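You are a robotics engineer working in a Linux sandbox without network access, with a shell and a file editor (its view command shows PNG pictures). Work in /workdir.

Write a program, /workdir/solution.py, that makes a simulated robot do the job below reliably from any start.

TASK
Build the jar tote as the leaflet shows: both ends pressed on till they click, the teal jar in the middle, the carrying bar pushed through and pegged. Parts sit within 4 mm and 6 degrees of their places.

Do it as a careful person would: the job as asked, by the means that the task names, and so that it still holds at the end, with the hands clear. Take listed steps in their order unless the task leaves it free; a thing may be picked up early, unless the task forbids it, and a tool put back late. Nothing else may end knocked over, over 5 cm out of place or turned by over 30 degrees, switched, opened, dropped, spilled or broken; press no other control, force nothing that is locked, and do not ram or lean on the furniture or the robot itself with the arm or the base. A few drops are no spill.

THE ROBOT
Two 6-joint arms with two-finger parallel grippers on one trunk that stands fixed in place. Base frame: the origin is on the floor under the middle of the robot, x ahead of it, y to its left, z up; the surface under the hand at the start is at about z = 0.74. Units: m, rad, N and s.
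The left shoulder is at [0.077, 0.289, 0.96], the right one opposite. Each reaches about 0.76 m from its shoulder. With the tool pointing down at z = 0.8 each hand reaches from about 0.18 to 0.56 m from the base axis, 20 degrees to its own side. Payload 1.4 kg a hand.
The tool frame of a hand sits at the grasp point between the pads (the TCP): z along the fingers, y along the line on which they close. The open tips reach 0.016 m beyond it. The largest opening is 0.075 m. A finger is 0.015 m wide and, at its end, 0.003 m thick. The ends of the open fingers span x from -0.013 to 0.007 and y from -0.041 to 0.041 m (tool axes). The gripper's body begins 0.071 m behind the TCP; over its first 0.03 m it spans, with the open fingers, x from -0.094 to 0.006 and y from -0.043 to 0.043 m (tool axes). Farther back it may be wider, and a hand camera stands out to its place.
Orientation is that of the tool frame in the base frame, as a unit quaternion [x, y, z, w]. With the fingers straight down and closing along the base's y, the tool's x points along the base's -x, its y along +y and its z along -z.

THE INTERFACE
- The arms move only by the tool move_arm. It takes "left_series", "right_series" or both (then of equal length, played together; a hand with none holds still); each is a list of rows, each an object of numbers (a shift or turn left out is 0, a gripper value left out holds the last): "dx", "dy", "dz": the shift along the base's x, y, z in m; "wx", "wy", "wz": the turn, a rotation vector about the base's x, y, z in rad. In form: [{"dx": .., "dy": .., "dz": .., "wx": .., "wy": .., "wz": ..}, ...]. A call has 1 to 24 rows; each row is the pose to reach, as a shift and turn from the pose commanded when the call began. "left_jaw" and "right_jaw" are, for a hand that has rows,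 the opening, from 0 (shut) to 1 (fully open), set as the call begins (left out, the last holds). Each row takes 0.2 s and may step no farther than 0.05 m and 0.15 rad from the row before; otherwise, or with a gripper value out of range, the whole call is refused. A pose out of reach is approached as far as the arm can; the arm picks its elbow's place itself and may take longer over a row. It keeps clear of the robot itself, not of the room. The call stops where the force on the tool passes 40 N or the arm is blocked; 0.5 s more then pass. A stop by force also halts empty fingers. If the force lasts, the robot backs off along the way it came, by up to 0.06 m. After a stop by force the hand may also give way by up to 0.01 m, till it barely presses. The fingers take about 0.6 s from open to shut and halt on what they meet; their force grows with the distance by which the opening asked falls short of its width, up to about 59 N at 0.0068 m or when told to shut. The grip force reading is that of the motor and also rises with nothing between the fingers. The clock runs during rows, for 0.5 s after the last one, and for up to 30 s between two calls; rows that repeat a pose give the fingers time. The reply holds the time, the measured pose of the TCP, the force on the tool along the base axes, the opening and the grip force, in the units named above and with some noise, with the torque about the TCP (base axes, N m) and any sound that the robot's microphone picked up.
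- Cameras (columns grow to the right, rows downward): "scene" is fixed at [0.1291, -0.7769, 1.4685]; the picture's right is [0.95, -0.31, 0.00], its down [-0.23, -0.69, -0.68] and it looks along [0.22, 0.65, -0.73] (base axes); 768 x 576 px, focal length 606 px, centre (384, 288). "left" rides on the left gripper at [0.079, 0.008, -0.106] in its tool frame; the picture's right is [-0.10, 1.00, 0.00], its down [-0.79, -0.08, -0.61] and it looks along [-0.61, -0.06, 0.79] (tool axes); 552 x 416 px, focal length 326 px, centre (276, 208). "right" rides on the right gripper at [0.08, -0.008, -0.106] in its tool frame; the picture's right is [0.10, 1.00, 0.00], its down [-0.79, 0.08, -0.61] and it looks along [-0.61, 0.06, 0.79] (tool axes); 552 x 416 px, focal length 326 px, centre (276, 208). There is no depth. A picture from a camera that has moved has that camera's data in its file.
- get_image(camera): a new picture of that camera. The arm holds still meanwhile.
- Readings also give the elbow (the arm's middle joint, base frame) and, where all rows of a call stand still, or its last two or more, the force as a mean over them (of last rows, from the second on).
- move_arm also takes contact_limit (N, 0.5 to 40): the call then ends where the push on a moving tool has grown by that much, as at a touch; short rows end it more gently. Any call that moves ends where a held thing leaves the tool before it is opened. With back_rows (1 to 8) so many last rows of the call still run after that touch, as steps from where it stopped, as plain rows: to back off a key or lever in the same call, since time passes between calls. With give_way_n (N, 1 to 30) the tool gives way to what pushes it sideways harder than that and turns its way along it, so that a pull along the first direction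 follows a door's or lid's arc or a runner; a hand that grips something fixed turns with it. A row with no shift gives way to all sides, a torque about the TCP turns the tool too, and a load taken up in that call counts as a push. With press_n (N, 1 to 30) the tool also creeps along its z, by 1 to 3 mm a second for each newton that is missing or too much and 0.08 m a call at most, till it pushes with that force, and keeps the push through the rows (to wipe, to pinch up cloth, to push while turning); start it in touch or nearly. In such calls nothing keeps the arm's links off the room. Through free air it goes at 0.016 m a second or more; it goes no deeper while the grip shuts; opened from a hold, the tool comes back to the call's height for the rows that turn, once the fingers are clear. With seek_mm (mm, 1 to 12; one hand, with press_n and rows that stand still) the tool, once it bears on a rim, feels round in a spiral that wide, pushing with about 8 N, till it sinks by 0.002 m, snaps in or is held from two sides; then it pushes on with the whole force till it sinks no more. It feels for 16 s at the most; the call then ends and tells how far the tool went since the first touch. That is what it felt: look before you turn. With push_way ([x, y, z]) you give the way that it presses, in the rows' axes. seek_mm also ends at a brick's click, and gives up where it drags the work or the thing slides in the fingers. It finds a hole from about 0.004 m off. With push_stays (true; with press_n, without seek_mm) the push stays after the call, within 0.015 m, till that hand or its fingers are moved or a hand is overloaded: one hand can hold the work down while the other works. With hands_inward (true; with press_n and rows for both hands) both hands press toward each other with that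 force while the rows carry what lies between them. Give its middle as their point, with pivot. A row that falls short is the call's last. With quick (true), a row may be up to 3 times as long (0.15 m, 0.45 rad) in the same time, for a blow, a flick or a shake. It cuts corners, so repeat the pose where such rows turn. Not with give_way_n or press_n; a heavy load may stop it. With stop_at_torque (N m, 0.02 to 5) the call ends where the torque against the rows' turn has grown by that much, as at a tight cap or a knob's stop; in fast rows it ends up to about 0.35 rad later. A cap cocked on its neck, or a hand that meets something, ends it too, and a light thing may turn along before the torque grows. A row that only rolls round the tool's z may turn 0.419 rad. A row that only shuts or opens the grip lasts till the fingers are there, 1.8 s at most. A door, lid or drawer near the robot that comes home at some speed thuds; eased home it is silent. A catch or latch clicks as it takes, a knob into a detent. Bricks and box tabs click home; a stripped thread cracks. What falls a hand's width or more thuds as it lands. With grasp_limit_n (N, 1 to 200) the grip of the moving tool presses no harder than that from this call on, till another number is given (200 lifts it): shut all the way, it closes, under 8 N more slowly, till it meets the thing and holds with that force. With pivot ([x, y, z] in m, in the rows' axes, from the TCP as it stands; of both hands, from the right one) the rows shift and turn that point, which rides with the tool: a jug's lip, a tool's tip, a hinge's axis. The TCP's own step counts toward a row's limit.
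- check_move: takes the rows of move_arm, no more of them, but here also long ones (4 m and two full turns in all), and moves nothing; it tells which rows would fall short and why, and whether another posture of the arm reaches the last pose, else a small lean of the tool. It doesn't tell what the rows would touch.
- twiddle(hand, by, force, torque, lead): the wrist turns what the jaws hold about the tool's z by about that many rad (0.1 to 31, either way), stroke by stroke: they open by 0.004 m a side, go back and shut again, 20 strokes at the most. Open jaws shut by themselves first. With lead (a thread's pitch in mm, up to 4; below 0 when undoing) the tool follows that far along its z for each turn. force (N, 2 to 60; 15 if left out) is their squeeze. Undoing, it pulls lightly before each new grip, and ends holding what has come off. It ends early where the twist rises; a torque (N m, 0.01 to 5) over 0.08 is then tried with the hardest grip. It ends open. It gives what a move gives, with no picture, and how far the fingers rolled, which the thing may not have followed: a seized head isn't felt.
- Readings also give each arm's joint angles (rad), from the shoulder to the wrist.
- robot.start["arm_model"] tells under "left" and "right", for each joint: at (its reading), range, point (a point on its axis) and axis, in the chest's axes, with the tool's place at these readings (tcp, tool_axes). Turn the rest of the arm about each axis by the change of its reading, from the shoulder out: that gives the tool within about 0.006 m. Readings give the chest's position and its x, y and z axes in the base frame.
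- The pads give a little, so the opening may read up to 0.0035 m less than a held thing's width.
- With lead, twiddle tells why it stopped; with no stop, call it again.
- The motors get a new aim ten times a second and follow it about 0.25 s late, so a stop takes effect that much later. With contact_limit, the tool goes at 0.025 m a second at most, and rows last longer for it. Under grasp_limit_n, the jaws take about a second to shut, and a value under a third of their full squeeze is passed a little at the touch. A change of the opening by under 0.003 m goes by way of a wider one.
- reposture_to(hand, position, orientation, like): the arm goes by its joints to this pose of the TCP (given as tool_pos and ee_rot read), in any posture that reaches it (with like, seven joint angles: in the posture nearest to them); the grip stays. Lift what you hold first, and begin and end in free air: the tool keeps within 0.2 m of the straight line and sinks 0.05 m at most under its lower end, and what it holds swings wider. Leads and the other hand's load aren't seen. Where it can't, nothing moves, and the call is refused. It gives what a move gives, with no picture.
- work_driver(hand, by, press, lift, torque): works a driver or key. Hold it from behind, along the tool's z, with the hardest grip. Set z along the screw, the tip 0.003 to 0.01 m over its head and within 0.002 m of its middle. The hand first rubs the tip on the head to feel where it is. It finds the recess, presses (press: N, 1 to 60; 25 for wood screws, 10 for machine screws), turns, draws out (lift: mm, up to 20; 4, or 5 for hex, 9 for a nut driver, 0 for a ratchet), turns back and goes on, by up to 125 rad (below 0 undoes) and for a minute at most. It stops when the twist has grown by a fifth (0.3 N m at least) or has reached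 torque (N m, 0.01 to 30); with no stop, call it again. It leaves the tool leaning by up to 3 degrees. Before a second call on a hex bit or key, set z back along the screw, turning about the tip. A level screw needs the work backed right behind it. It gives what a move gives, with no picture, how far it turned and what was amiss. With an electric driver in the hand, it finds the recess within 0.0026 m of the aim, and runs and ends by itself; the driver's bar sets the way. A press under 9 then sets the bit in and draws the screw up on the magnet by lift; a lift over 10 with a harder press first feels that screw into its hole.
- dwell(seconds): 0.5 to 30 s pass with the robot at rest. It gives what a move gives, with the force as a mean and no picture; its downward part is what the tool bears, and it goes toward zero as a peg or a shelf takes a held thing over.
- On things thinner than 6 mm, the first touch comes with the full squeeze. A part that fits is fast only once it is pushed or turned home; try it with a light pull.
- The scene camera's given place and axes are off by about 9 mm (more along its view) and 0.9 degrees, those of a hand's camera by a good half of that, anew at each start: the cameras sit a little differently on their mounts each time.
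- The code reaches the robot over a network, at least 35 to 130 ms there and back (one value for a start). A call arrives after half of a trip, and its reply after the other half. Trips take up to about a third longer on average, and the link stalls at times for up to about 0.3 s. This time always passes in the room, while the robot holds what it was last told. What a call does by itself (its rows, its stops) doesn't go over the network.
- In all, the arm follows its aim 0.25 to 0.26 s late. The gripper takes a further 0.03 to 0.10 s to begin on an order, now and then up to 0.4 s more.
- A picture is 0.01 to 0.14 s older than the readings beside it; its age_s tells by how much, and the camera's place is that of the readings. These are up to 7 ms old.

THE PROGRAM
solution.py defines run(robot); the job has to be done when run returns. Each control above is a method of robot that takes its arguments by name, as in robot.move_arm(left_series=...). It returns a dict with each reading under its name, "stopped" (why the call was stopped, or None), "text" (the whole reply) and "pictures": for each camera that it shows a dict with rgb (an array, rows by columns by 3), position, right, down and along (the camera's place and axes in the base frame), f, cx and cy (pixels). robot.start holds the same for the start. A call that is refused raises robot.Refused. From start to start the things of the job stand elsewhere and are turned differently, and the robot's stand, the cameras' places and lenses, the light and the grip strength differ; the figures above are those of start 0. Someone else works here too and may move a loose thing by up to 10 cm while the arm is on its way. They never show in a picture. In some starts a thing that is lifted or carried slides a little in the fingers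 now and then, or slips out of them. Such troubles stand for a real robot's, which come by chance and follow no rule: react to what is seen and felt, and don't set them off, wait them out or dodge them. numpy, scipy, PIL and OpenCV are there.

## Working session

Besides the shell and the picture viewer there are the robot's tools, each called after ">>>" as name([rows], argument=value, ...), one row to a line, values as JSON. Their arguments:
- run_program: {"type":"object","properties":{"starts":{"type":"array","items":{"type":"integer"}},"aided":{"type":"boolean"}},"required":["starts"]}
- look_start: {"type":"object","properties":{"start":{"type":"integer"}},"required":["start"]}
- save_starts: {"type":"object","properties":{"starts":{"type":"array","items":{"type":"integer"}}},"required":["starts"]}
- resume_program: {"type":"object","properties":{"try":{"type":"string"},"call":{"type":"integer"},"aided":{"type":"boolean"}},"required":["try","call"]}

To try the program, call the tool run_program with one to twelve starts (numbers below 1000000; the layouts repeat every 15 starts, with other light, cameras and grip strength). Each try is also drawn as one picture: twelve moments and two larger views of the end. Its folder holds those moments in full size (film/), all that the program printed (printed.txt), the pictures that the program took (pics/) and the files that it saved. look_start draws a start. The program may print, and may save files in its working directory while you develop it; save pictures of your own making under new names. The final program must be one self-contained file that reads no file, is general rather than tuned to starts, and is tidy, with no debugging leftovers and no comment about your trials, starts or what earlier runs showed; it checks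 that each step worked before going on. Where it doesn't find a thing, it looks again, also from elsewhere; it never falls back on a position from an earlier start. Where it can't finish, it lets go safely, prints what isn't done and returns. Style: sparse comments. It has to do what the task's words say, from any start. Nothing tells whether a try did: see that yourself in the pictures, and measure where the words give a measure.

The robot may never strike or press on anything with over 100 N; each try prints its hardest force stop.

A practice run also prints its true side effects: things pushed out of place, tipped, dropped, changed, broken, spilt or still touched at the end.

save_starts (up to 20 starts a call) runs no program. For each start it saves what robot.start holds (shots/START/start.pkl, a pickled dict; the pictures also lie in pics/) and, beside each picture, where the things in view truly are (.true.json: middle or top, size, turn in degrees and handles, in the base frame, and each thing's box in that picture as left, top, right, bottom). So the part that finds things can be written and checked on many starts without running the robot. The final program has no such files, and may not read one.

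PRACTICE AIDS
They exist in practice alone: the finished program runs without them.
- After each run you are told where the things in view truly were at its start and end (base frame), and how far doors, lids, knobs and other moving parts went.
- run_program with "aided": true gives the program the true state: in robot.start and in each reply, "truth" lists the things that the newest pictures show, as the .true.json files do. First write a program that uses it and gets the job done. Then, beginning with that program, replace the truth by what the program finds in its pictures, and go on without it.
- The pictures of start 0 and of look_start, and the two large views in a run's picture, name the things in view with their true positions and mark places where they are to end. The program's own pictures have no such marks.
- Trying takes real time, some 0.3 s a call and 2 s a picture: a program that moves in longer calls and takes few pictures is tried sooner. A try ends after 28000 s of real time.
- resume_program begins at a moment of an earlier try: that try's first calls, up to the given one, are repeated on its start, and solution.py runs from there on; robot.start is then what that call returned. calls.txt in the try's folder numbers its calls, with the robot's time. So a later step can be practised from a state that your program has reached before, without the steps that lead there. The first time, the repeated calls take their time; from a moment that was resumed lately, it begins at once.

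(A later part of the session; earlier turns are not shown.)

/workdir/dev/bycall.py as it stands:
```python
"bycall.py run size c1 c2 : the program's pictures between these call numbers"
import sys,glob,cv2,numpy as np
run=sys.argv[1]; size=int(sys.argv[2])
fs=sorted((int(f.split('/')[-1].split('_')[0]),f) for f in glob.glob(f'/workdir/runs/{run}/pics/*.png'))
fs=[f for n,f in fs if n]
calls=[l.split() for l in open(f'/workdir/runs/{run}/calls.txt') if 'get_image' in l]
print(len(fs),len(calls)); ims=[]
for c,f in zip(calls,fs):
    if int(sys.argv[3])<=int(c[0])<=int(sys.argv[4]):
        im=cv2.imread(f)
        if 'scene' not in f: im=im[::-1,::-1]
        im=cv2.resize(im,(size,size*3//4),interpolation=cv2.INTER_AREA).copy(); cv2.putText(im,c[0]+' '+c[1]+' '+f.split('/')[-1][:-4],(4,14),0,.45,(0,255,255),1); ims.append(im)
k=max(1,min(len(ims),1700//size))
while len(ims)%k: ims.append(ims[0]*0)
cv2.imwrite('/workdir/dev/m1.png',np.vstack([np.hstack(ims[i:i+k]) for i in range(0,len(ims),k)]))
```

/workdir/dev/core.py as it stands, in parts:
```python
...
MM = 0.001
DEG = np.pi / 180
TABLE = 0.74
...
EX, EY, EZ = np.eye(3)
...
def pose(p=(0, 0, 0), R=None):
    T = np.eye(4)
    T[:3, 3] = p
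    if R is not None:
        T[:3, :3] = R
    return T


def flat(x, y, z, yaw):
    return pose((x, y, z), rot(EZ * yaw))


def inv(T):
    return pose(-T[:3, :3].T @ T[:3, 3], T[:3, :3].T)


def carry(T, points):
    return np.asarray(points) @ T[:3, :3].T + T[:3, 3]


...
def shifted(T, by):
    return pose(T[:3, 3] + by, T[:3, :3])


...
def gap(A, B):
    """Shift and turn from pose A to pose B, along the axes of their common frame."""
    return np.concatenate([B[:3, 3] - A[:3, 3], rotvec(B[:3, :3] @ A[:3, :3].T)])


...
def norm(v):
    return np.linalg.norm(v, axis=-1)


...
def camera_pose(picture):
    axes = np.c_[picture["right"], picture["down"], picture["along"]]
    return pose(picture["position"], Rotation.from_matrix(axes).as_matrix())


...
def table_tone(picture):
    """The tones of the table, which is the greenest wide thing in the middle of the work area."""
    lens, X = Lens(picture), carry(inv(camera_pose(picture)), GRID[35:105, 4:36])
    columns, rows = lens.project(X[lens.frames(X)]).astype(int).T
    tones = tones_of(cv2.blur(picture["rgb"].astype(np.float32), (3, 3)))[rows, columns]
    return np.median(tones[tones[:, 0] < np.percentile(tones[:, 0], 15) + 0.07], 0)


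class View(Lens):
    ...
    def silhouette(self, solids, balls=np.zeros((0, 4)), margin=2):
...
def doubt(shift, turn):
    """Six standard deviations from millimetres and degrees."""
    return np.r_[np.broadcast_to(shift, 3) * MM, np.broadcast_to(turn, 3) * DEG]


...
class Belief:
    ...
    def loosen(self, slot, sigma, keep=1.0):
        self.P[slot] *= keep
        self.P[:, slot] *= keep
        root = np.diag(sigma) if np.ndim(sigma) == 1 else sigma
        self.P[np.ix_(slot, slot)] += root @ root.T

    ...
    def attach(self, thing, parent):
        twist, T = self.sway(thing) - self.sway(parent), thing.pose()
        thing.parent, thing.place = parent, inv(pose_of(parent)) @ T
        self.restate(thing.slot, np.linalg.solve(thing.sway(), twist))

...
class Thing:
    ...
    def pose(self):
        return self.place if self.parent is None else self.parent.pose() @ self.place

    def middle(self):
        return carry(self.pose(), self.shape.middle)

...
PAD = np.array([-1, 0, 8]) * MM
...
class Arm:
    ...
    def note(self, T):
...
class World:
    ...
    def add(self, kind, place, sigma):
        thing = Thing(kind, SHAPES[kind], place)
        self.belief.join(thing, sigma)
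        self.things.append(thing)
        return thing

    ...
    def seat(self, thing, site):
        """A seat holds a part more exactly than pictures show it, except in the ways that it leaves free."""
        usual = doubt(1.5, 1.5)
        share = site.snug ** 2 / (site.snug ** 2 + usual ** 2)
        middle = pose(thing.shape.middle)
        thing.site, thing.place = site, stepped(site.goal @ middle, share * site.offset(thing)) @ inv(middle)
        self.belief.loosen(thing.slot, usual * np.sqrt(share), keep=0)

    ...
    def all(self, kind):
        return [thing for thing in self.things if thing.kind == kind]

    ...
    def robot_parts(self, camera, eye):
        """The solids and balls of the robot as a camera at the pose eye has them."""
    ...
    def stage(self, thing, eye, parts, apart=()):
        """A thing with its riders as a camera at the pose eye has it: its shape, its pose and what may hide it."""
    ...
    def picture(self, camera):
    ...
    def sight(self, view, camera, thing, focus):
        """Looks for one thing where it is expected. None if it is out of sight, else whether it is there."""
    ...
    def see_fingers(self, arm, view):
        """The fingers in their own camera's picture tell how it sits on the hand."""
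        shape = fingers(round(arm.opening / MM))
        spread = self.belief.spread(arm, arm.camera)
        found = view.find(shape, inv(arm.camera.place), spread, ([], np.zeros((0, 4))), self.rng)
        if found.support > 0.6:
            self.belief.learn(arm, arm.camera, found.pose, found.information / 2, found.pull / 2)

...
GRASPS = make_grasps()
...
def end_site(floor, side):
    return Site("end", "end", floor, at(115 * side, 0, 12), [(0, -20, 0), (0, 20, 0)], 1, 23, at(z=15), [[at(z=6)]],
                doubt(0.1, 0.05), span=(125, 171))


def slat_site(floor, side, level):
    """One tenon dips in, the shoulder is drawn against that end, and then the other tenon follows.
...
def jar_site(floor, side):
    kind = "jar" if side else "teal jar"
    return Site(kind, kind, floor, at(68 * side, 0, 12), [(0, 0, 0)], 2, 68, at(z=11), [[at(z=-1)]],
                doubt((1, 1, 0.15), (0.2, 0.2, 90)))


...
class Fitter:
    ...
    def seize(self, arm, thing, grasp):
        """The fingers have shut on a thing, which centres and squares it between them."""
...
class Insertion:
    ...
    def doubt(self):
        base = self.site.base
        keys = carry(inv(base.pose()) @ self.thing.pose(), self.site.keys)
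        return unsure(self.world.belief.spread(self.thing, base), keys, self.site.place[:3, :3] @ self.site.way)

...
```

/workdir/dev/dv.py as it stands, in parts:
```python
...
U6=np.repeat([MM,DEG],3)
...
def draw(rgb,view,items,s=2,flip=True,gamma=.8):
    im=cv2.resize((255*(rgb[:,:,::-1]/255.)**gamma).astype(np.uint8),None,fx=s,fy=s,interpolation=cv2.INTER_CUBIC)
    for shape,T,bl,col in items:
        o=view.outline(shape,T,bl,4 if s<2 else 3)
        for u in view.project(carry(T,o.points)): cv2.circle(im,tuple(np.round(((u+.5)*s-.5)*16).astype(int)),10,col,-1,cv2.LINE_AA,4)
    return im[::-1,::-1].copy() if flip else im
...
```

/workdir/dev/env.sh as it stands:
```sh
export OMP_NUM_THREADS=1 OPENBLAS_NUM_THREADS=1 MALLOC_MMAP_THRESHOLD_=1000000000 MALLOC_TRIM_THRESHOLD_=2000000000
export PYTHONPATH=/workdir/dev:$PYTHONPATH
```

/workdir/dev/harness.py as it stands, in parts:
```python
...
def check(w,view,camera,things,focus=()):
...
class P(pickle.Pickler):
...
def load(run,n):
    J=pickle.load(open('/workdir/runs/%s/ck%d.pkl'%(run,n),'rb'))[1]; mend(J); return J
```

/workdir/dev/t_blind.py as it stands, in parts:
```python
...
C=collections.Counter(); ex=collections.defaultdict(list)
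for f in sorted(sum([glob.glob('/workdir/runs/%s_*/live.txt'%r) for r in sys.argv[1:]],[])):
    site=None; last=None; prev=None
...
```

```bash
cd /workdir/dev; . ./env.sh; cat > t_401b.py <<'EOF'
from harness import *
import json,glob,sys
from dv import draw
core.trace=lambda *a:print(*[np.round(x/U6,1) if isinstance(x,np.ndarray) and x.shape==(6,) else x for x in a])
d='/workdir/runs/053_start401/pics/'
def pic(n):
    j=json.load(open(d+'%03d_right.json'%n)); j['rgb']=cv2.imread(d+'%03d_right.png'%n)[...,::-1].copy(); return j
ims=[]
for seed in range(6):
    J=load('052_start281',27); w=J.world; arm=w.arms[1]; cam=arm.camera; w.rng=np.random.default_rng(seed)
    cam.table=table_tone(pic(0)); cam.place=cam.given; w.belief.loosen(cam.slot,doubt((4,5,6),.4),keep=0); arm.opening=.0748
    w.see_fingers(arm,View(pic(0),cam.table))
    p=pic(375); arm.note(camera_pose(p)@inv(cam.given)); arm.opening=.0152
    bar,=w.all('bar'); w.things=[bar]
    g=min((g for g in GRASPS['bar'] if abs(carry(g.hold,PAD)[0]+.03)<1e-3 and g.cost<1),key=lambda g:norm(g.hold[2,:3]-arm.pose()[2,:3]))
    if not seed: print(g.hold,arm.pose())
    bar.parent=None; bar.place=arm.pose()@inv(g.hold); w.belief.attach(bar,arm); w.belief.loosen(bar.slot,doubt(1,.7),keep=0); arm.held=bar
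    for n in (375,378,380):
        p=pic(n); v=View(p,cam.table); eye=cam.pose(); v.covered=v.silhouette(*w.robot_parts(cam,eye))
        r=w.sight(v,cam,bar,[bar]); print(seed,n,r,bar.score,carry(inv(bar.place),PAD)/MM)
        if not seed: ims.append(draw(p['rgb'],v,[(bar.shape,inv(cam.pose())@bar.pose(),w.robot_parts(cam,eye),(0,255,255))],1,True))
cv2.imwrite('m1.png',np.hstack(ims))
EOF
python t_401b.py
```

```text
[[-0.97  0.   -0.26 -0.03]
 [ 0.    1.    0.    0.  ]
 [ 0.26  0.   -0.97  0.01]
 [ 0.    0.    0.    1.  ]] [[-0.49  0.86 -0.12  0.35]
 [ 0.83  0.51  0.22 -0.19]
 [ 0.25  0.01 -0.97  0.8 ]
 [ 0.    0.    0.    1.  ]]
0 375 True (np.float64(0.9974554091383361), np.float64(0.6697421866415095), np.int64(126)) [-30.     0.2    2.29]
0 378 True (np.float64(1.0025270467320595), np.float64(0.666823886220168), np.int64(126)) [-29.99   0.17   2.44]
0 380 True (np.float64(1.0071699678517423), np.float64(0.6554882532505292), np.int64(126)) [-29.99   0.15   2.53]
1 375 True (np.float64(0.9973425441056399), np.float64(0.6701134013659928), np.int64(126)) [-30.     0.22   2.28]
1 378 True (np.float64(1.0022790842328686), np.float64(0.6669315975631817), np.int64(126)) [-29.99   0.18   2.43]
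1 380 True (np.float64(1.0067875041691376), np.float64(0.6554128902532377), np.int64(126)) [-29.99   0.16   2.52]
2 375 True (np.float64(0.998040755762175), np.float64(0.6704072300884603), np.int64(127)) [-30.     0.21   2.28]
2 378 True (np.float64(1.0045665867406326), np.float64(0.6665653143671976), np.int64(126)) [-29.99   0.18   2.42]
2 380 True (np.float64(1.006123607246225), np.float64(0.6559036129788645), np.int64(126)) [-29.99   0.16   2.52]
3 375 True (np.float64(0.9980152988517785), np.float64(0.6693856163638765), np.int64(126)) [-30.     0.2    2.26]
3 378 True (np.float64(1.0033526254969702), np.float64(0.6674400651827455), np.int64(126)) [-29.99   0.17   2.41]
3 380 True (np.float64(1.0085506407659688), np.float64(0.6552612448239402), np.int64(126)) [-29.99   0.15   2.49]
4 375 True (np.float64(0.9970823268867962), np.float64(0.669690587139432), np.int64(126)) [-30.     0.19   2.28]
4 378 True (np.float64(1.0039217457232934), np.float64(0.6669598555975202), np.int64(126)) [-29.99   0.16   2.43]
4 380 True (np.float64(1.0073725439761505), np.float64(0.6556963768173549), np.int64(126)) [-29.99   0.14   2.52]
5 375 True (np.float64(0.9993759882234081), np.float64(0.6698945015938818), np.int64(126)) [-30.     0.21   2.28]
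5 378 True (np.float64(1.0031393087751783), np.float64(0.6670892504988697), np.int64(126)) [-29.99   0.17   2.42]
5 380 True (np.float64(1.0070121468156719), np.float64(0.6555024389400268), np.int64(126)) [-29.99   0.15   2.52]
```

View /workdir/dev/m1.png

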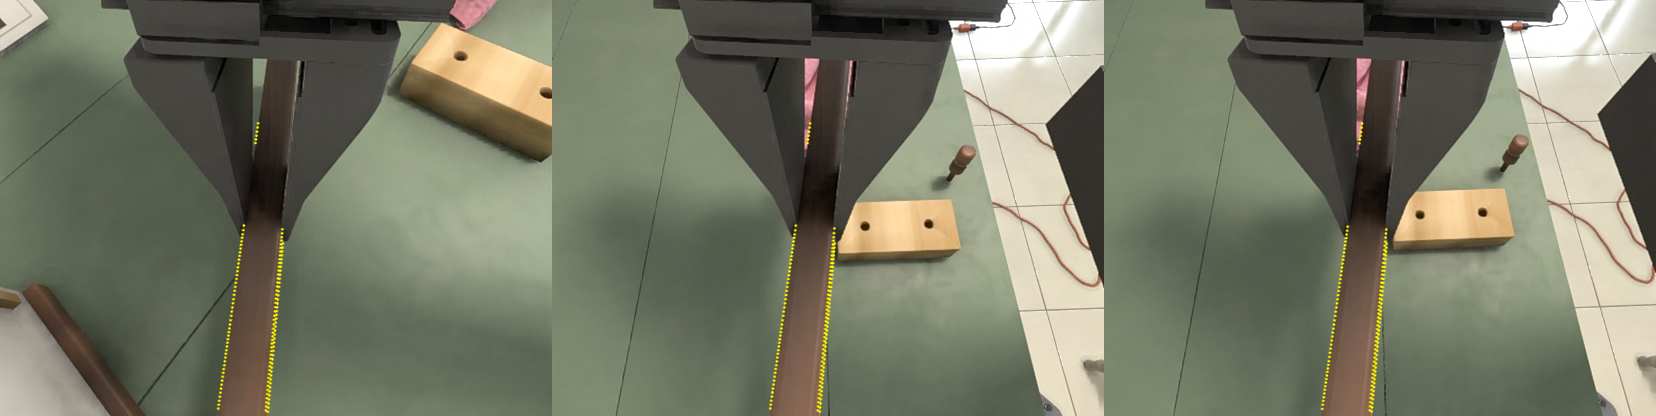

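```bash
cd /workdir/dev; python bycall.py 053_start401 410 262 325
```

```text
203 203
```

View /workdir/dev/m1.png

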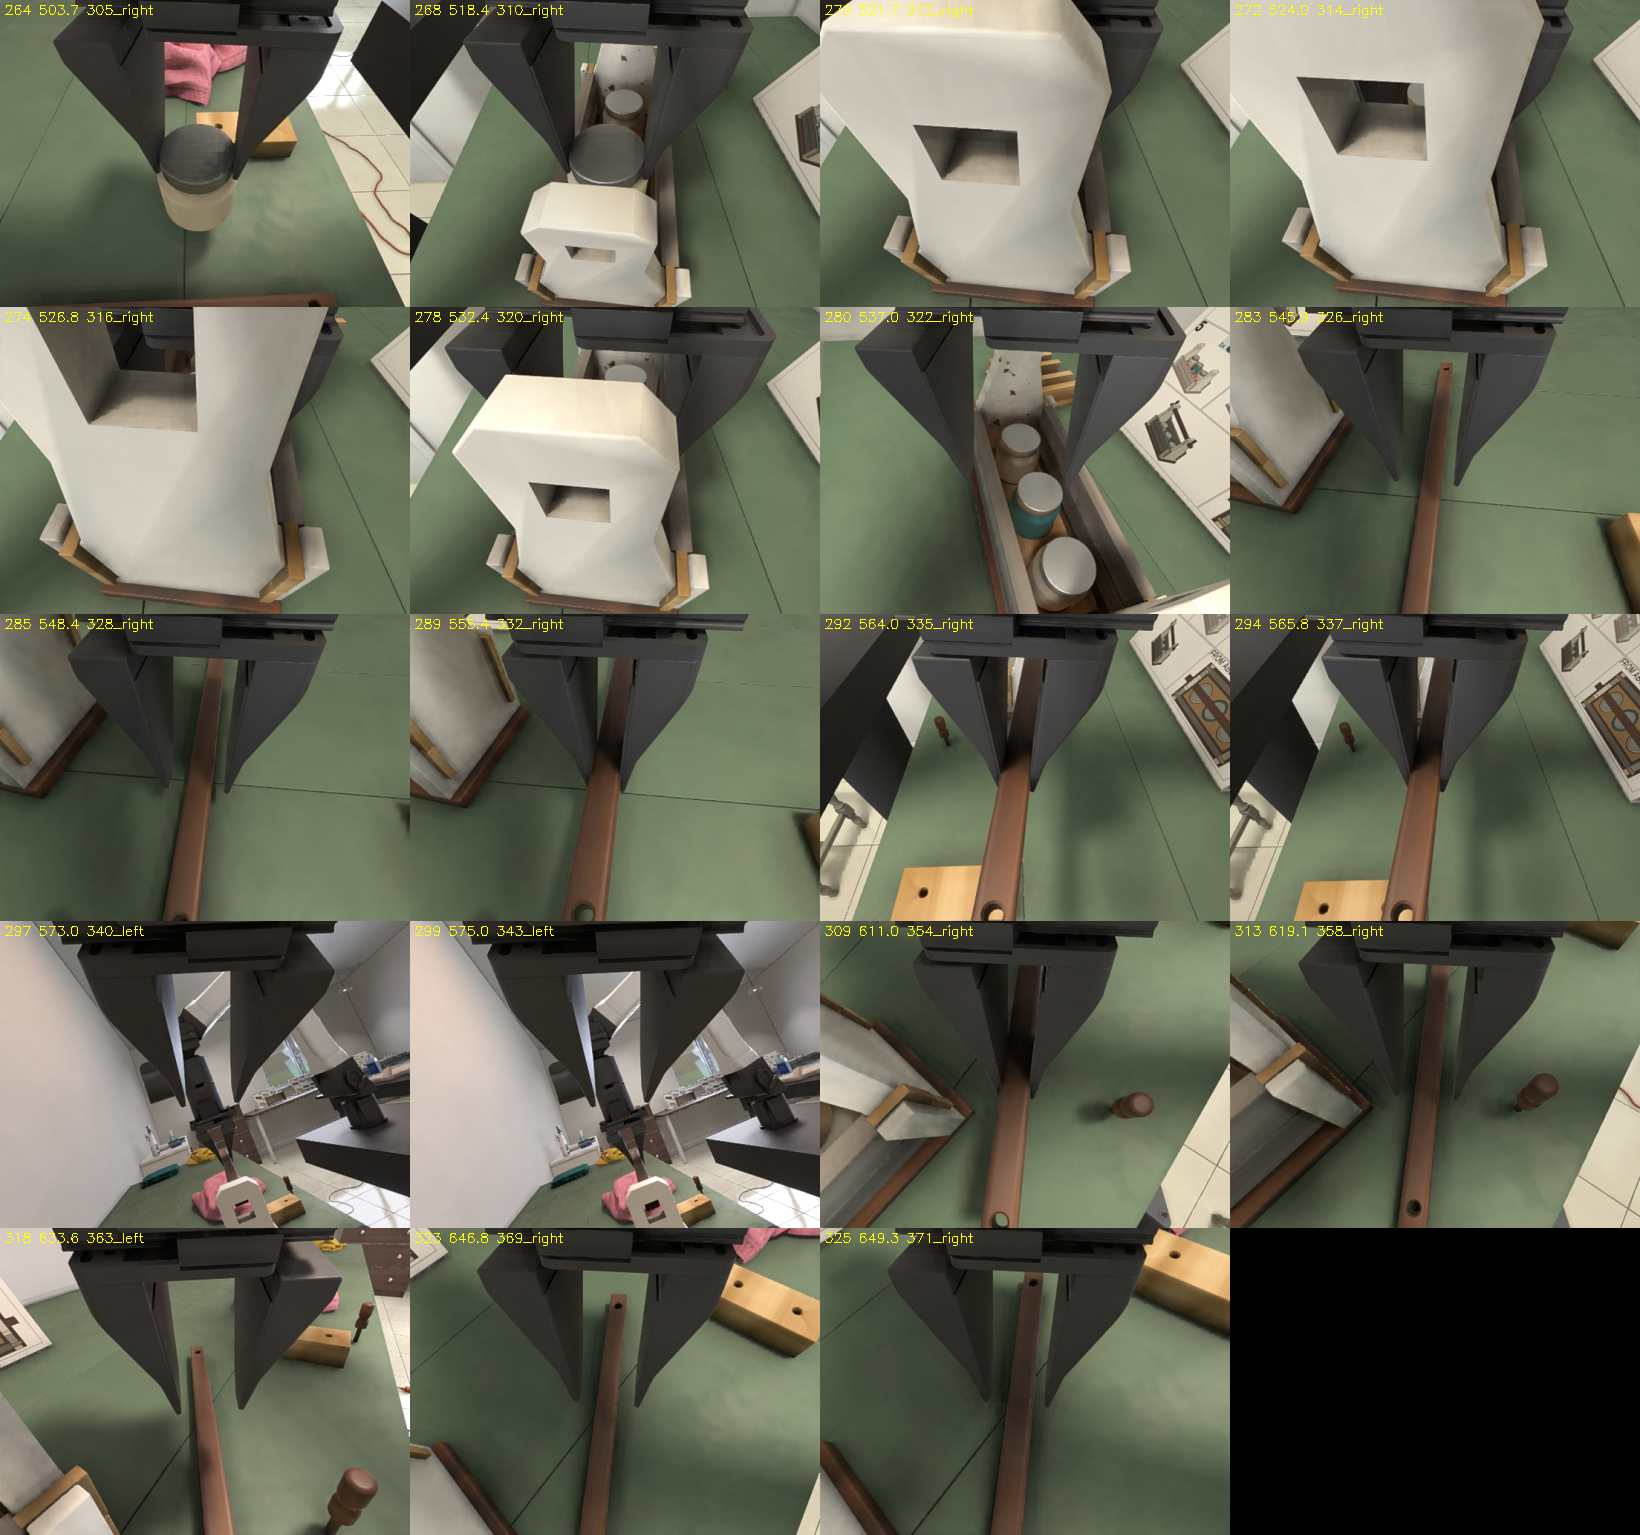

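```bash
cd /workdir/runs; grep -H "wide bar\|swept bar" 0{38,39,40,41,42,43,44,46,47,48,49,50,51,52}_*/live.txt 2>/dev/null | sed 's/\/live.txt//' | awk '{print}' | cut -c1-150 | head -70; ls -d 0{38,39,40,41,42,43,44,46,47,48,49,50,51,52}_*/live.txt 2>/dev/null | xargs grep -l "plan bar" | wc -l
```

```text
038_start252:[333 t642 c79]    wide bar 0.90 141 -> 0.96 144 [-0.3  0.3 -1.6 -1.1 -0.2  0.1]
038_start254:[311 t627 c80]    wide bar 0.84 127 -> 0.91 129 [-0.  -0.8  0.9  1.6  0.1  0.1]
038_start254:[359 t708 c88]    wide bar 0.86 151 -> 0.92 152 [-0.3  3.1  4.1  1.2  0.1  0.1]
043_start259:[298 t586 c79]    wide bar 0.60 125 -> 1.01 127 [ 0.8 -9.8 -6.8  4.4  0.1  0.2]
043_start259:[348 t682 c85]    wide bar 0.45 105 -> 0.90 87 [ 2.9 -2.9  5.2  0.9  3.  -1.2]
043_start259:[352 t693 c86]    wide bar 0.34 130 -> 0.94 138 [-4.9  3.9 15.7  1.8 -1.8  1.2]
043_start259:[355 t697 c87]    swept bar 0.96 132 -> 0.99 137 [8. 0. 0. 0. 0. 0.]
043_start259:[357 t700 c87]    wide bar 0.83 170 -> 0.91 167 [-0.1  0.6  3.  -0.3  0.1  0.4]
043_start259:[357 t700 c87]    swept bar 0.91 167 -> 0.97 160 [-16.   0.   0.   0.   0.   0.]
043_start259:[365 t713 c88]    swept bar 0.88 138 -> 0.97 126 [-16.   0.   0.   0.   0.   0.]
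043_start259:[388 t762 c94]    wide bar 0.77 215 -> 0.86 215 [ 7.8 -2.3  2.   0.2 -0.   0.1]
043_start260:[356 t716 c87]    wide bar 0.83 102 -> 0.98 100 [ 0.5 -0.6  1.   0.2  0.2 -0.4]
043_start263:[340 t670 c89]    wide bar 0.60 115 -> 1.01 114 [-0.8  3.9  9.1 -3.2 -0.1 -0.3]
043_start263:[359 t710 c95]    wide bar 0.73 59 -> 0.86 61 [-8.2  2.8 -3.8 -0.5 -2.  -0.8]
043_start263:[361 t715 c96]    swept bar 0.00 0 -> 0.82 92 [ 1.4  0.   6.   0.  -8.   0. ]
043_start263:[368 t736 c97]    wide bar 0.47 117 -> 1.01 116 [-1.1  5.7 16.  -2.1  0.2 -0.4]
043_start263:[444 t935 c145]    wide bar 0.23 353 -> 0.80 302 [29.3 24.  -7.6 -0.6 -1.9 -5. ]
043_start263:[447 t943 c146]    wide bar 0.51 192 -> 0.99 190 [-0.3 -2.5  0.8 -6.5  0.7  0.3]
043_start263:[537 t1172 c180]    wide bar 0.54 143 -> 0.97 122 [ 0.1  6.7 28.  -9.7 -2.4  0.7]
043_start264:[345 t682 c88]    swept bar 0.91 164 -> 0.99 153 [20.  0.  0.  0.  0.  0.]
043_start264:[350 t690 c89]    swept bar 0.94 164 -> 0.98 163 [-16.   0.   0.   0.   0.   0.]
043_start265:[410 t784 c93]    wide bar 0.94 131 -> 1.01 131 [-0.1 -0.5 -0.2 -0.5 -0.   0. ]
043_start266:[340 t652 c80]    wide bar 0.86 106 -> 0.95 107 [ 0.1  1.4 -0.9 -0.8 -0.1 -0. ]
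043_start267:[303 t590 c70]    wide bar 0.30 81 -> 0.87 66 [ 1.4 -4.3 -1.3  2.2  2.3  0.4]
043_start267:[311 t609 c71]    wide bar 0.78 174 -> 0.99 143 [-4.4 22.8 28.4  0.1 -3.1 -3.5]
043_start269:[357 t704 c88]    wide bar 0.71 139 -> 0.97 140 [ 0.7 -7.4 -6.2 -3.5 -0.4 -0.4]
043_start269:[360 t707 c89]    swept bar 0.95 141 -> 1.00 136 [12.  0.  0.  0.  0.  0.]
043_start269:[376 t751 c94]    wide bar 0.45 165 -> 0.87 173 [ 8.  -1.1 -5.5  1.3 -0.6  1.9]
043_start269:[376 t751 c94]    swept bar 0.87 173 -> 0.99 169 [-8.  0.  0.  0.  0.  0.]
043_start269:[397 t795 c98]    swept bar 0.89 184 -> 0.94 186 [16.  0.  0.  0.  0.  0.]
043_start269:[400 t802 c99]    swept bar 0.96 108 -> 0.99 138 [-16.   0.   0.   0.   0.   0.]
044_start273:[396 t792 c109]    swept bar 0.85 119 -> 0.92 119 [4. 0. 0. 0. 0. 0.]
044_start274:[299 t583 c89]    swept bar 0.00 0 -> 0.91 153 [ 0.5 -0.  -4.6  0.  -6.   0. ]
044_start274:[308 t608 c91]    wide bar 0.77 60 -> 0.93 59 [-1.5  2.2 -8.  -0.  -0.5  0.3]
044_start276:[8 t16 c10]    wide bar 0.50 126 -> 0.97 125 [ 2.8  3.7  5.   0.   0.9 -0.1]
044_start278:[347 t691 c80]    wide bar 0.86 166 -> 0.96 162 [-0.   0.6  1.3  0.2  0.   0.1]
044_start278:[351 t702 c81]    swept bar 0.92 153 -> 0.99 155 [8. 0. 0. 0. 0. 0.]
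044_start278:[362 t729 c84]    swept bar 0.95 207 -> 1.00 194 [-12.   0.   0.   0.   0.   0.]
044_start279:[356 t704 c99]    wide bar 0.83 202 -> 0.95 200 [-0.2 -1.   1.4  3.  -0.5 -3.2]
044_start279:[374 t734 c102]    swept bar 0.92 147 -> 0.99 139 [16.  0.  0.  0.  0.  0.]
044_start279:[384 t755 c103]    swept bar 0.96 140 -> 0.99 143 [-20.   0.   0.   0.   0.   0.]
044_start279:[401 t793 c108]    swept bar 0.56 51 -> 0.92 44 [-12.   0.   0.   0.   0.   0.]
044_start280:[350 t668 c92]    wide bar 0.94 124 -> 1.02 127 [ 0.1  0.5 -0.5  1.5 -0.   0.1]
048_start282:[86 t212 c47]    wide bar 0.77 151 -> 0.96 142 [-2.7 -0.4  5.3 -7.8 -5.8 -9.1]
049_start285:[7 t18 c7]    wide bar 0.91 156 -> 0.97 156 [-0.6 -0.6  0.5 -0.1 -0.2  0.1]
050_start284:[308 t575 c45]    wide bar 0.15 184 -> 0.93 184 [ 5.3 -1.1 -1.7 -0.1 -0.   0. ]
050_start284:[310 t577 c45]    wide bar 0.08 199 -> 0.88 196 [ 8.3  1.6  1.3 -0.  -0.6  0.7]
050_start284:[353 t658 c53]    swept bar 0.00 0 -> 0.87 80 [ -0.1   0.  -10.    0.    6.    0. ]
050_start284:[374 t695 c57]    swept bar 0.00 0 -> 0.85 129 [-0.5  0.1 -9.9 -0.   6.   0.1]
050_start284:[381 t712 c57]    wide bar 0.43 143 -> 0.96 150 [  3.2 -17.2 -34.5   2.2  -0.1  -0.6]
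050_start284:[393 t739 c61]    wide bar 0.36 65 -> 0.85 66 [  2.   -8.6 -26.7  -0.3  -0.9   0.2]
050_start284:[407 t762 c63]    wide bar 0.58 101 -> 0.90 89 [ 1.7 11.3 32.7 -0.4 -0.2 -0.3]
050_start284:[426 t795 c67]    wide bar 0.38 127 -> 0.83 133 [-1.8  1.4 -4.   0.6  0.6  0. ]
050_start284:[430 t801 c67]    wide bar 0.77 165 -> 0.84 167 [-0.4  3.1  2.1  2.1  0.9  0.4]
050_start284:[434 t810 c70]    wide bar 0.65 216 -> 0.94 193 [ 4.2 -2.   4.8  2.8 -8.3 -0.7]
050_start284:[446 t833 c71]    wide bar 0.59 153 -> 0.99 150 [-0.1 -1.  -0.1  0.3  0.2 -0.2]
050_start284:[456 t855 c74]    wide bar 0.78 52 -> 0.93 53 [ 4.1  0.7  3.3 -1.9  3.8  1.5]
050_start285:[7 t15 c3]    wide bar 0.86 151 -> 0.97 156 [11.6 -9.4 -6.4  0.1  0.1  0.1]
050_start291:[377 t758 c63]    wide bar 0.80 115 -> 0.89 111 [ 1.4 -2.3 -2.  -0.1  0.  -0.1]
050_start291:[384 t768 c64]    wide bar 0.81 124 -> 0.91 126 [ 0.3 -1.2  0.2 -0.4 -2.3 -1.5]
050_start292:[341 t645 c60]    wide bar 0.66 327 -> 0.82 304 [-21.7   4.6  18.8 -13.7  11.9   6.5]
050_start292:[346 t658 c63]    wide bar 0.51 221 -> 0.72 179 [ 38.8   0.1   4.9 -17.1 -10.6 -13.2]
050_start292:[355 t678 c66]    wide bar 0.59 150 -> 0.74 150 [-21.9 -15.6 -18.8  -2.5  -5.3  -4.1]
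050_start292:[358 t686 c67]    wide bar 0.66 95 -> 0.90 89 [ 20.  -20.4  86.9   2.   -0.4   5.1]
050_start292:[376 t734 c80]    wide bar 0.72 187 -> 0.81 177 [-1.2  7.4  1.7 -1.4 -0.9 -0.2]
050_start292:[382 t743 c80]    wide bar 0.26 126 -> 0.70 118 [  1.3  -6.1   5.1 -13.5  -0.7  -1.8]
050_start292:[406 t804 c91]    wide bar 0.79 174 -> 0.95 175 [ 0.8  0.1 -0.1  0.1 -0.4  0.3]
050_start292:[412 t813 c91]    wide bar 0.89 119 -> 1.03 121 [-0.4  3.8 -0.9  0.9  0.1  0. ]
050_start293:[352 t660 c46]    wide bar 0.81 138 -> 0.93 136 [ 1.9 -1.7  3.9 -0.2 -0.4  0. ]
050_start293:[374 t702 c48]    wide bar 0.90 143 -> 1.00 140 [-0.2  1.6  4.3  0.5  0.  -0. ]
32
```

>>> save_starts(starts=[401])

```text
shots/401: start.pkl, pics/000_scene.true.json, pics/000_right.true.json, pics/000_left.true.json
```

```bash
cd /workdir; sed -n 1,60p src/e_arm.py; sed -n 135,245p src/c_shapes.py | grep -n "RESTS\|HOLDERS" ; sed -n 1,259p src/g_find.py | grep -n "def " 
```

```text
# ---------------------------------------------------------------- what is believed, and how surely

def doubt(shift, turn):
    """Six standard deviations from millimetres and degrees."""
    return np.r_[np.broadcast_to(shift, 3) * MM, np.broadcast_to(turn, 3) * DEG]


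def pose_of(member):
    """None stands for the table, whose frame is the base frame."""
    return np.eye(4) if member is None else member.pose()


class Belief:
    """One Kalman filter over the errors of both arms, their cameras and all things."""

    def __init__(self):
        self.P = np.zeros((0, 0))
        self.members = []

    def join(self, member, sigma):
        member.slot = np.arange(len(sigma)) + len(self.P)
        self.P = np.pad(self.P, (0, len(sigma)))
        self.members.append(member)
        self.loosen(member.slot, sigma)

    def leave(self, member):
        self.members.remove(member)
        self.P = np.delete(np.delete(self.P, member.slot, 0), member.slot, 1)
        for each in self.members:
            each.slot = each.slot - len(member.slot) * (each.slot > member.slot[0])

    def loosen(self, slot, sigma, keep=1.0):
        self.P[slot] *= keep
        self.P[:, slot] *= keep
        root = np.diag(sigma) if np.ndim(sigma) == 1 else sigma
        self.P[np.ix_(slot, slot)] += root @ root.T

    def sway(self, member):
        """How the errors twist a member about the base origin."""
        H = np.zeros((6, len(self.P)))
        while member is not None:
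            H[:, member.slot] += member.sway()
            member = member.parent
        return H

    def between(self, member, other):
        """How the errors twist a member as the other one has it."""
        return adjoint(inv(pose_of(other))) @ (self.sway(member) - self.sway(other))

    def spread(self, member, other):
        H = self.between(member, other)
        return H @ self.P @ H.T

    def learn(self, member, other, seen, information, pull=0):
        """Takes in that the member lies at the pose seen from the other, or off it as pull says."""
        total = np.zeros(len(self.P))
        for _ in range(3):
            H = self.between(member, other)
            miss = unscrew(seen @ inv(member.pose()) @ pose_of(other))
            gain = self.P @ H.T @ np.linalg.inv(np.eye(6) + information @ H @ self.P @ H.T)
18:def overlap(a, b):
27:def leeway(kind, place, askew):
35:def lowest(shape, T):
39:def levelled(thing):
51:    def __init__(self, world):
54:    def lacking(self):
57:    def anchored(self):
61:    def seeds(self, view, eye, known):
70:    def guesses(self, view, eye, kind, effort):
83:    def candidates(self, view, camera, kind, effort):
110:    def crowded(self, trial):
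113:    def taken(self, trial, things):
116:    def surroundings(self, view, eye, trial, blockers):
123:    def discover(self, view, camera, kind, effort, ease):
139:    def verify(self, thing):
160:    def probe(self, kind, base, place):
173:    def level(self, thing):
183:    def unpack(self, stand):
190:    def scan(self, camera, effort=0):
214:    def bounds(self):
226:    def viewpoints(self, first, stray):
240:    def survey(self):
245:    def search(self, first, rounds):
255:    def verify_new(self):
```

```bash
cd /workdir/dev; . ./env.sh; cat > t_401c.py <<'EOF'
"feeds the recorded pictures of 053_start401 to a world with the finished sub-assembly"
from harness import *
import harness,json,glob,sys,copy
from dv import draw
World.check=harness._check
loud=lambda *a:print(*[np.round(x/U6,1) if isinstance(x,np.ndarray) and x.shape==(6,) else x for x in a])
core.trace=lambda *a:None
d='/workdir/runs/053_start401/pics/'
FS={int(f.split('/')[-1].split('_')[0]):f for f in glob.glob(d+'*.png')}
def pic(n):
    j=json.load(open(FS[n][:-3]+'json')); j['rgb']=cv2.imread(FS[n])[...,::-1].copy(); return j
class R:
    start=pickle.load(open('/workdir/shots/401/start.pkl','rb'))
    def get_image(s,camera): return dict(pictures={camera:pic(s.n)})
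def look(w,n,things,focus=()):
    w.robot.n=n; cam=w.arms['right' in FS[n]].camera; v=w.picture(cam); return w.check(v,cam,things,focus),v,cam
def base():
    w=World(R()); L,Rt=w.arms
    for a in w.arms: w.see_fingers(a,View(R.start['pictures'][a.hand],a.camera.table))
    sg=doubt((1,1,.1),(.05,.05,.5))
    floor=w.add('floor',flat(.401,.033,TABLE,83*DEG),sg); stand=w.add('stand',flat(.521,.273,TABLE,-84*DEG),sg); block=w.add('block',flat(.295,-.355,TABLE,-90*DEG),sg)
    bar=w.add('bar',flat(.4,-.195,TABLE+.008,0),sg)
    for n in sorted(FS):
        if 0<n<40 and 'scene' not in FS[n]: print(n,[t.kind for t in look(w,n,w.things)[0]],end=' ')
    sites=[end_site(floor,s) for s in (-1,1)]+[slat_site(floor,s,l) for s in (-1,1) for l in (0,1)]+[jar_site(floor,s) for s in (-1,0,1)]
    for s in sites:
        t=w.add(s.kind,s.pose(),doubt(.1,.1)); w.belief.attach(t,floor); w.seat(t,s)
    for n in (310,312,320,322): print(n,[t.kind for t in look(w,n,[floor,stand,block])[0]],end=' ')
    Rt.opening=.032
    for n in (326,328): print(n,[t.kind for t in look(w,n,[floor,block,bar],[bar])[0]],bar.middle()*1000,end=' ')
    T=camera_pose(pic(332))@inv(Rt.camera.given); Rt.note(shifted(T,-.045*EZ)); Rt.opening=.0152
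    if (inv(bar.pose())@Rt.pose())[1,1]<0: bar.place=bar.place@flat(0,0,0,np.pi)
    g=min(GRASPS['bar'],key=lambda g:norm(gap(bar.pose()@g.hold,Rt.pose())*(10,10,10,1,1,1)))
    Fitter(w).seize(Rt,bar,g); print('\n',carry(g.hold,PAD)/MM,carry(inv(bar.place),PAD)/MM)
    return w
if __name__=='__main__':
  W=base(); ims=[]
  for seed in range(6):
    w=copy.deepcopy(W); w.rng=np.random.default_rng(seed); core.trace=loud
    bar,=w.all('bar'); floor,=w.all('floor'); w.arms[0].opening=.028
    for n in (332,335,337,340,343):
        seen,v,cam=look(w,n,w.things,[bar,floor]+w.all('end'))
        print(seed,n,[t.kind for t in seen],np.round(bar.score,2),carry(inv(bar.place),PAD)/MM,'sd %.1f'%(np.sqrt(np.linalg.eigvalsh(w.belief.P[np.ix_(bar.slot[:3],bar.slot[:3])]).max())/MM))
        if seed<2 and n>=340: ims.append(draw(pic(n)['rgb'],v,[(t.shape,inv(cam.pose())@t.pose(),w.stage(t,cam.pose(),w.robot_parts(cam,cam.pose()),w.things)[2],(0,255,255)) for t in [bar]+w.all('end')],3,True)[750:,750:1150])
  cv2.imwrite('m1.png',np.hstack(ims))
EOF
python t_401c.py
```

```text
4 ['floor', 'bar'] 6 ['floor', 'stand', 'bar'] 9 ['bar', 'block'] 13 ['floor', 'bar', 'block'] 15 ['bar', 'floor', 'block'] 18 ['bar'] 22 ['floor', 'stand', 'block'] 24 ['floor', 'bar', 'block', 'stand'] 27 ['stand'] 29 ['floor'] 32 ['floor', 'stand'] 34 ['stand', 'floor'] 38 ['floor'] 310 [] 312 ['floor'] 320 ['floor'] 322 ['floor', 'stand'] 326 ['floor', 'bar', 'block'] [ 399.98 -194.87  747.98] 328 ['bar', 'floor'] [ 400.16 -194.89  747.97] 
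 [-60.   0.   2.] [-61.84  -0.01   0.71]
0 332 ['floor', 'bar', 'block'] [  1.     0.78 140.  ] [-61.81   0.03   0.51] sd 1.1
0 335 ['bar', 'block'] [  0.99   0.7  140.  ] [-61.75   0.04   0.42] sd 1.1
0 337 ['bar', 'block'] [  0.99   0.71 140.  ] [-61.75   0.04   0.47] sd 1.0
0 340 ['end', 'block', 'bar'] [ 0.75  0.43 36.  ] [-61.78   0.02   0.43] sd 0.6
   swept bar 0.63 34 -> 0.76 57 [  0.1   0.1  21.1   0.1 -20.    0.1]
0 343 ['end', 'block', 'bar'] [ 0.76  0.27 57.  ] [-11.48   0.04   2.87] sd 8.6
1 332 ['floor', 'bar', 'block'] [  1.     0.78 140.  ] [-61.81   0.03   0.51] sd 1.1
1 335 ['bar', 'block'] [  0.99   0.7  140.  ] [-61.75   0.03   0.42] sd 1.1
1 337 ['bar', 'block'] [  0.99   0.71 140.  ] [-61.75   0.04   0.47] sd 1.0
1 340 ['end', 'block', 'bar'] [ 0.73  0.41 36.  ] [-61.65   0.04   0.15] sd 0.6
   swept bar 0.60 35 -> 0.84 39 [  0.    0.1  21.1   0.1 -20.    0.1]
1 343 ['end', 'block', 'bar'] [ 0.84  0.48 39.  ] [-37.22  -0.18 -10.72] sd 7.9
2 332 ['floor', 'bar', 'block'] [  1.     0.78 140.  ] [-61.81   0.03   0.51] sd 1.1
2 335 ['bar', 'block'] [  0.99   0.7  140.  ] [-61.75   0.03   0.42] sd 1.1
2 337 ['bar', 'block'] [  0.99   0.71 140.  ] [-61.75   0.04   0.47] sd 1.0
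2 340 ['end', 'block', 'bar'] [ 0.76  0.42 34.  ] [-61.72   0.03   0.3 ] sd 0.6
   swept bar 0.60 35 -> 0.86 39 [  0.1   0.1  21.1   0.1 -20.    0.1]
2 343 ['end', 'block', 'bar'] [ 0.86  0.48 39.  ] [-35.59  -0.24 -11.44] sd 8.2
3 332 ['floor', 'bar', 'block'] [  1.     0.78 140.  ] [-61.81   0.03   0.51] sd 1.1
3 335 ['bar', 'block'] [  0.99   0.7  140.  ] [-61.75   0.04   0.42] sd 1.1
3 337 ['bar', 'block'] [  0.99   0.71 140.  ] [-61.75   0.04   0.47] sd 1.0
3 340 ['end', 'block', 'bar'] [ 0.75  0.43 34.  ] [-61.76   0.03   0.4 ] sd 0.6
   swept bar 0.60 34 -> 0.85 38 [  0.1   0.1  21.1   0.1 -20.    0.1]
3 343 ['end', 'block', 'bar'] [ 0.85  0.48 38.  ] [-39.97  -0.11 -11.19] sd 7.8
4 332 ['floor', 'bar', 'block'] [  1.     0.78 140.  ] [-61.81   0.03   0.51] sd 1.1
4 335 ['bar', 'block'] [  0.99   0.7  140.  ] [-61.75   0.03   0.42] sd 1.1
4 337 ['bar', 'block'] [  0.99   0.71 140.  ] [-61.75   0.04   0.47] sd 1.0
4 340 ['end', 'block', 'bar'] [ 0.76  0.43 34.  ] [-61.78   0.02   0.43] sd 0.6
   swept bar 0.61 34 -> 0.84 41 [  0.1   0.1  19.1   0.1 -18.    0.1]
4 343 ['end', 'block', 'bar'] [ 0.84  0.49 41.  ] [-33.08  -0.26 -12.17] sd 8.2
5 332 ['floor', 'bar', 'block'] [  1.     0.78 140.  ] [-61.81   0.03   0.51] sd 1.1
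5 335 ['bar', 'block'] [  0.99   0.7  140.  ] [-61.75   0.03   0.42] sd 1.1
5 337 ['bar', 'block'] [  0.99   0.71 140.  ] [-61.75   0.04   0.47] sd 1.0
5 340 ['end', 'block', 'bar'] [ 0.75  0.42 34.  ] [-61.72   0.03   0.3 ] sd 0.6
   swept bar 0.58 36 -> 0.86 39 [  0.1   0.1  21.1   0.1 -20.    0.1]
5 343 ['end', 'block', 'bar'] [ 0.86  0.48 39.  ] [-34.98  -0.21 -11.65] sd 8.3
```

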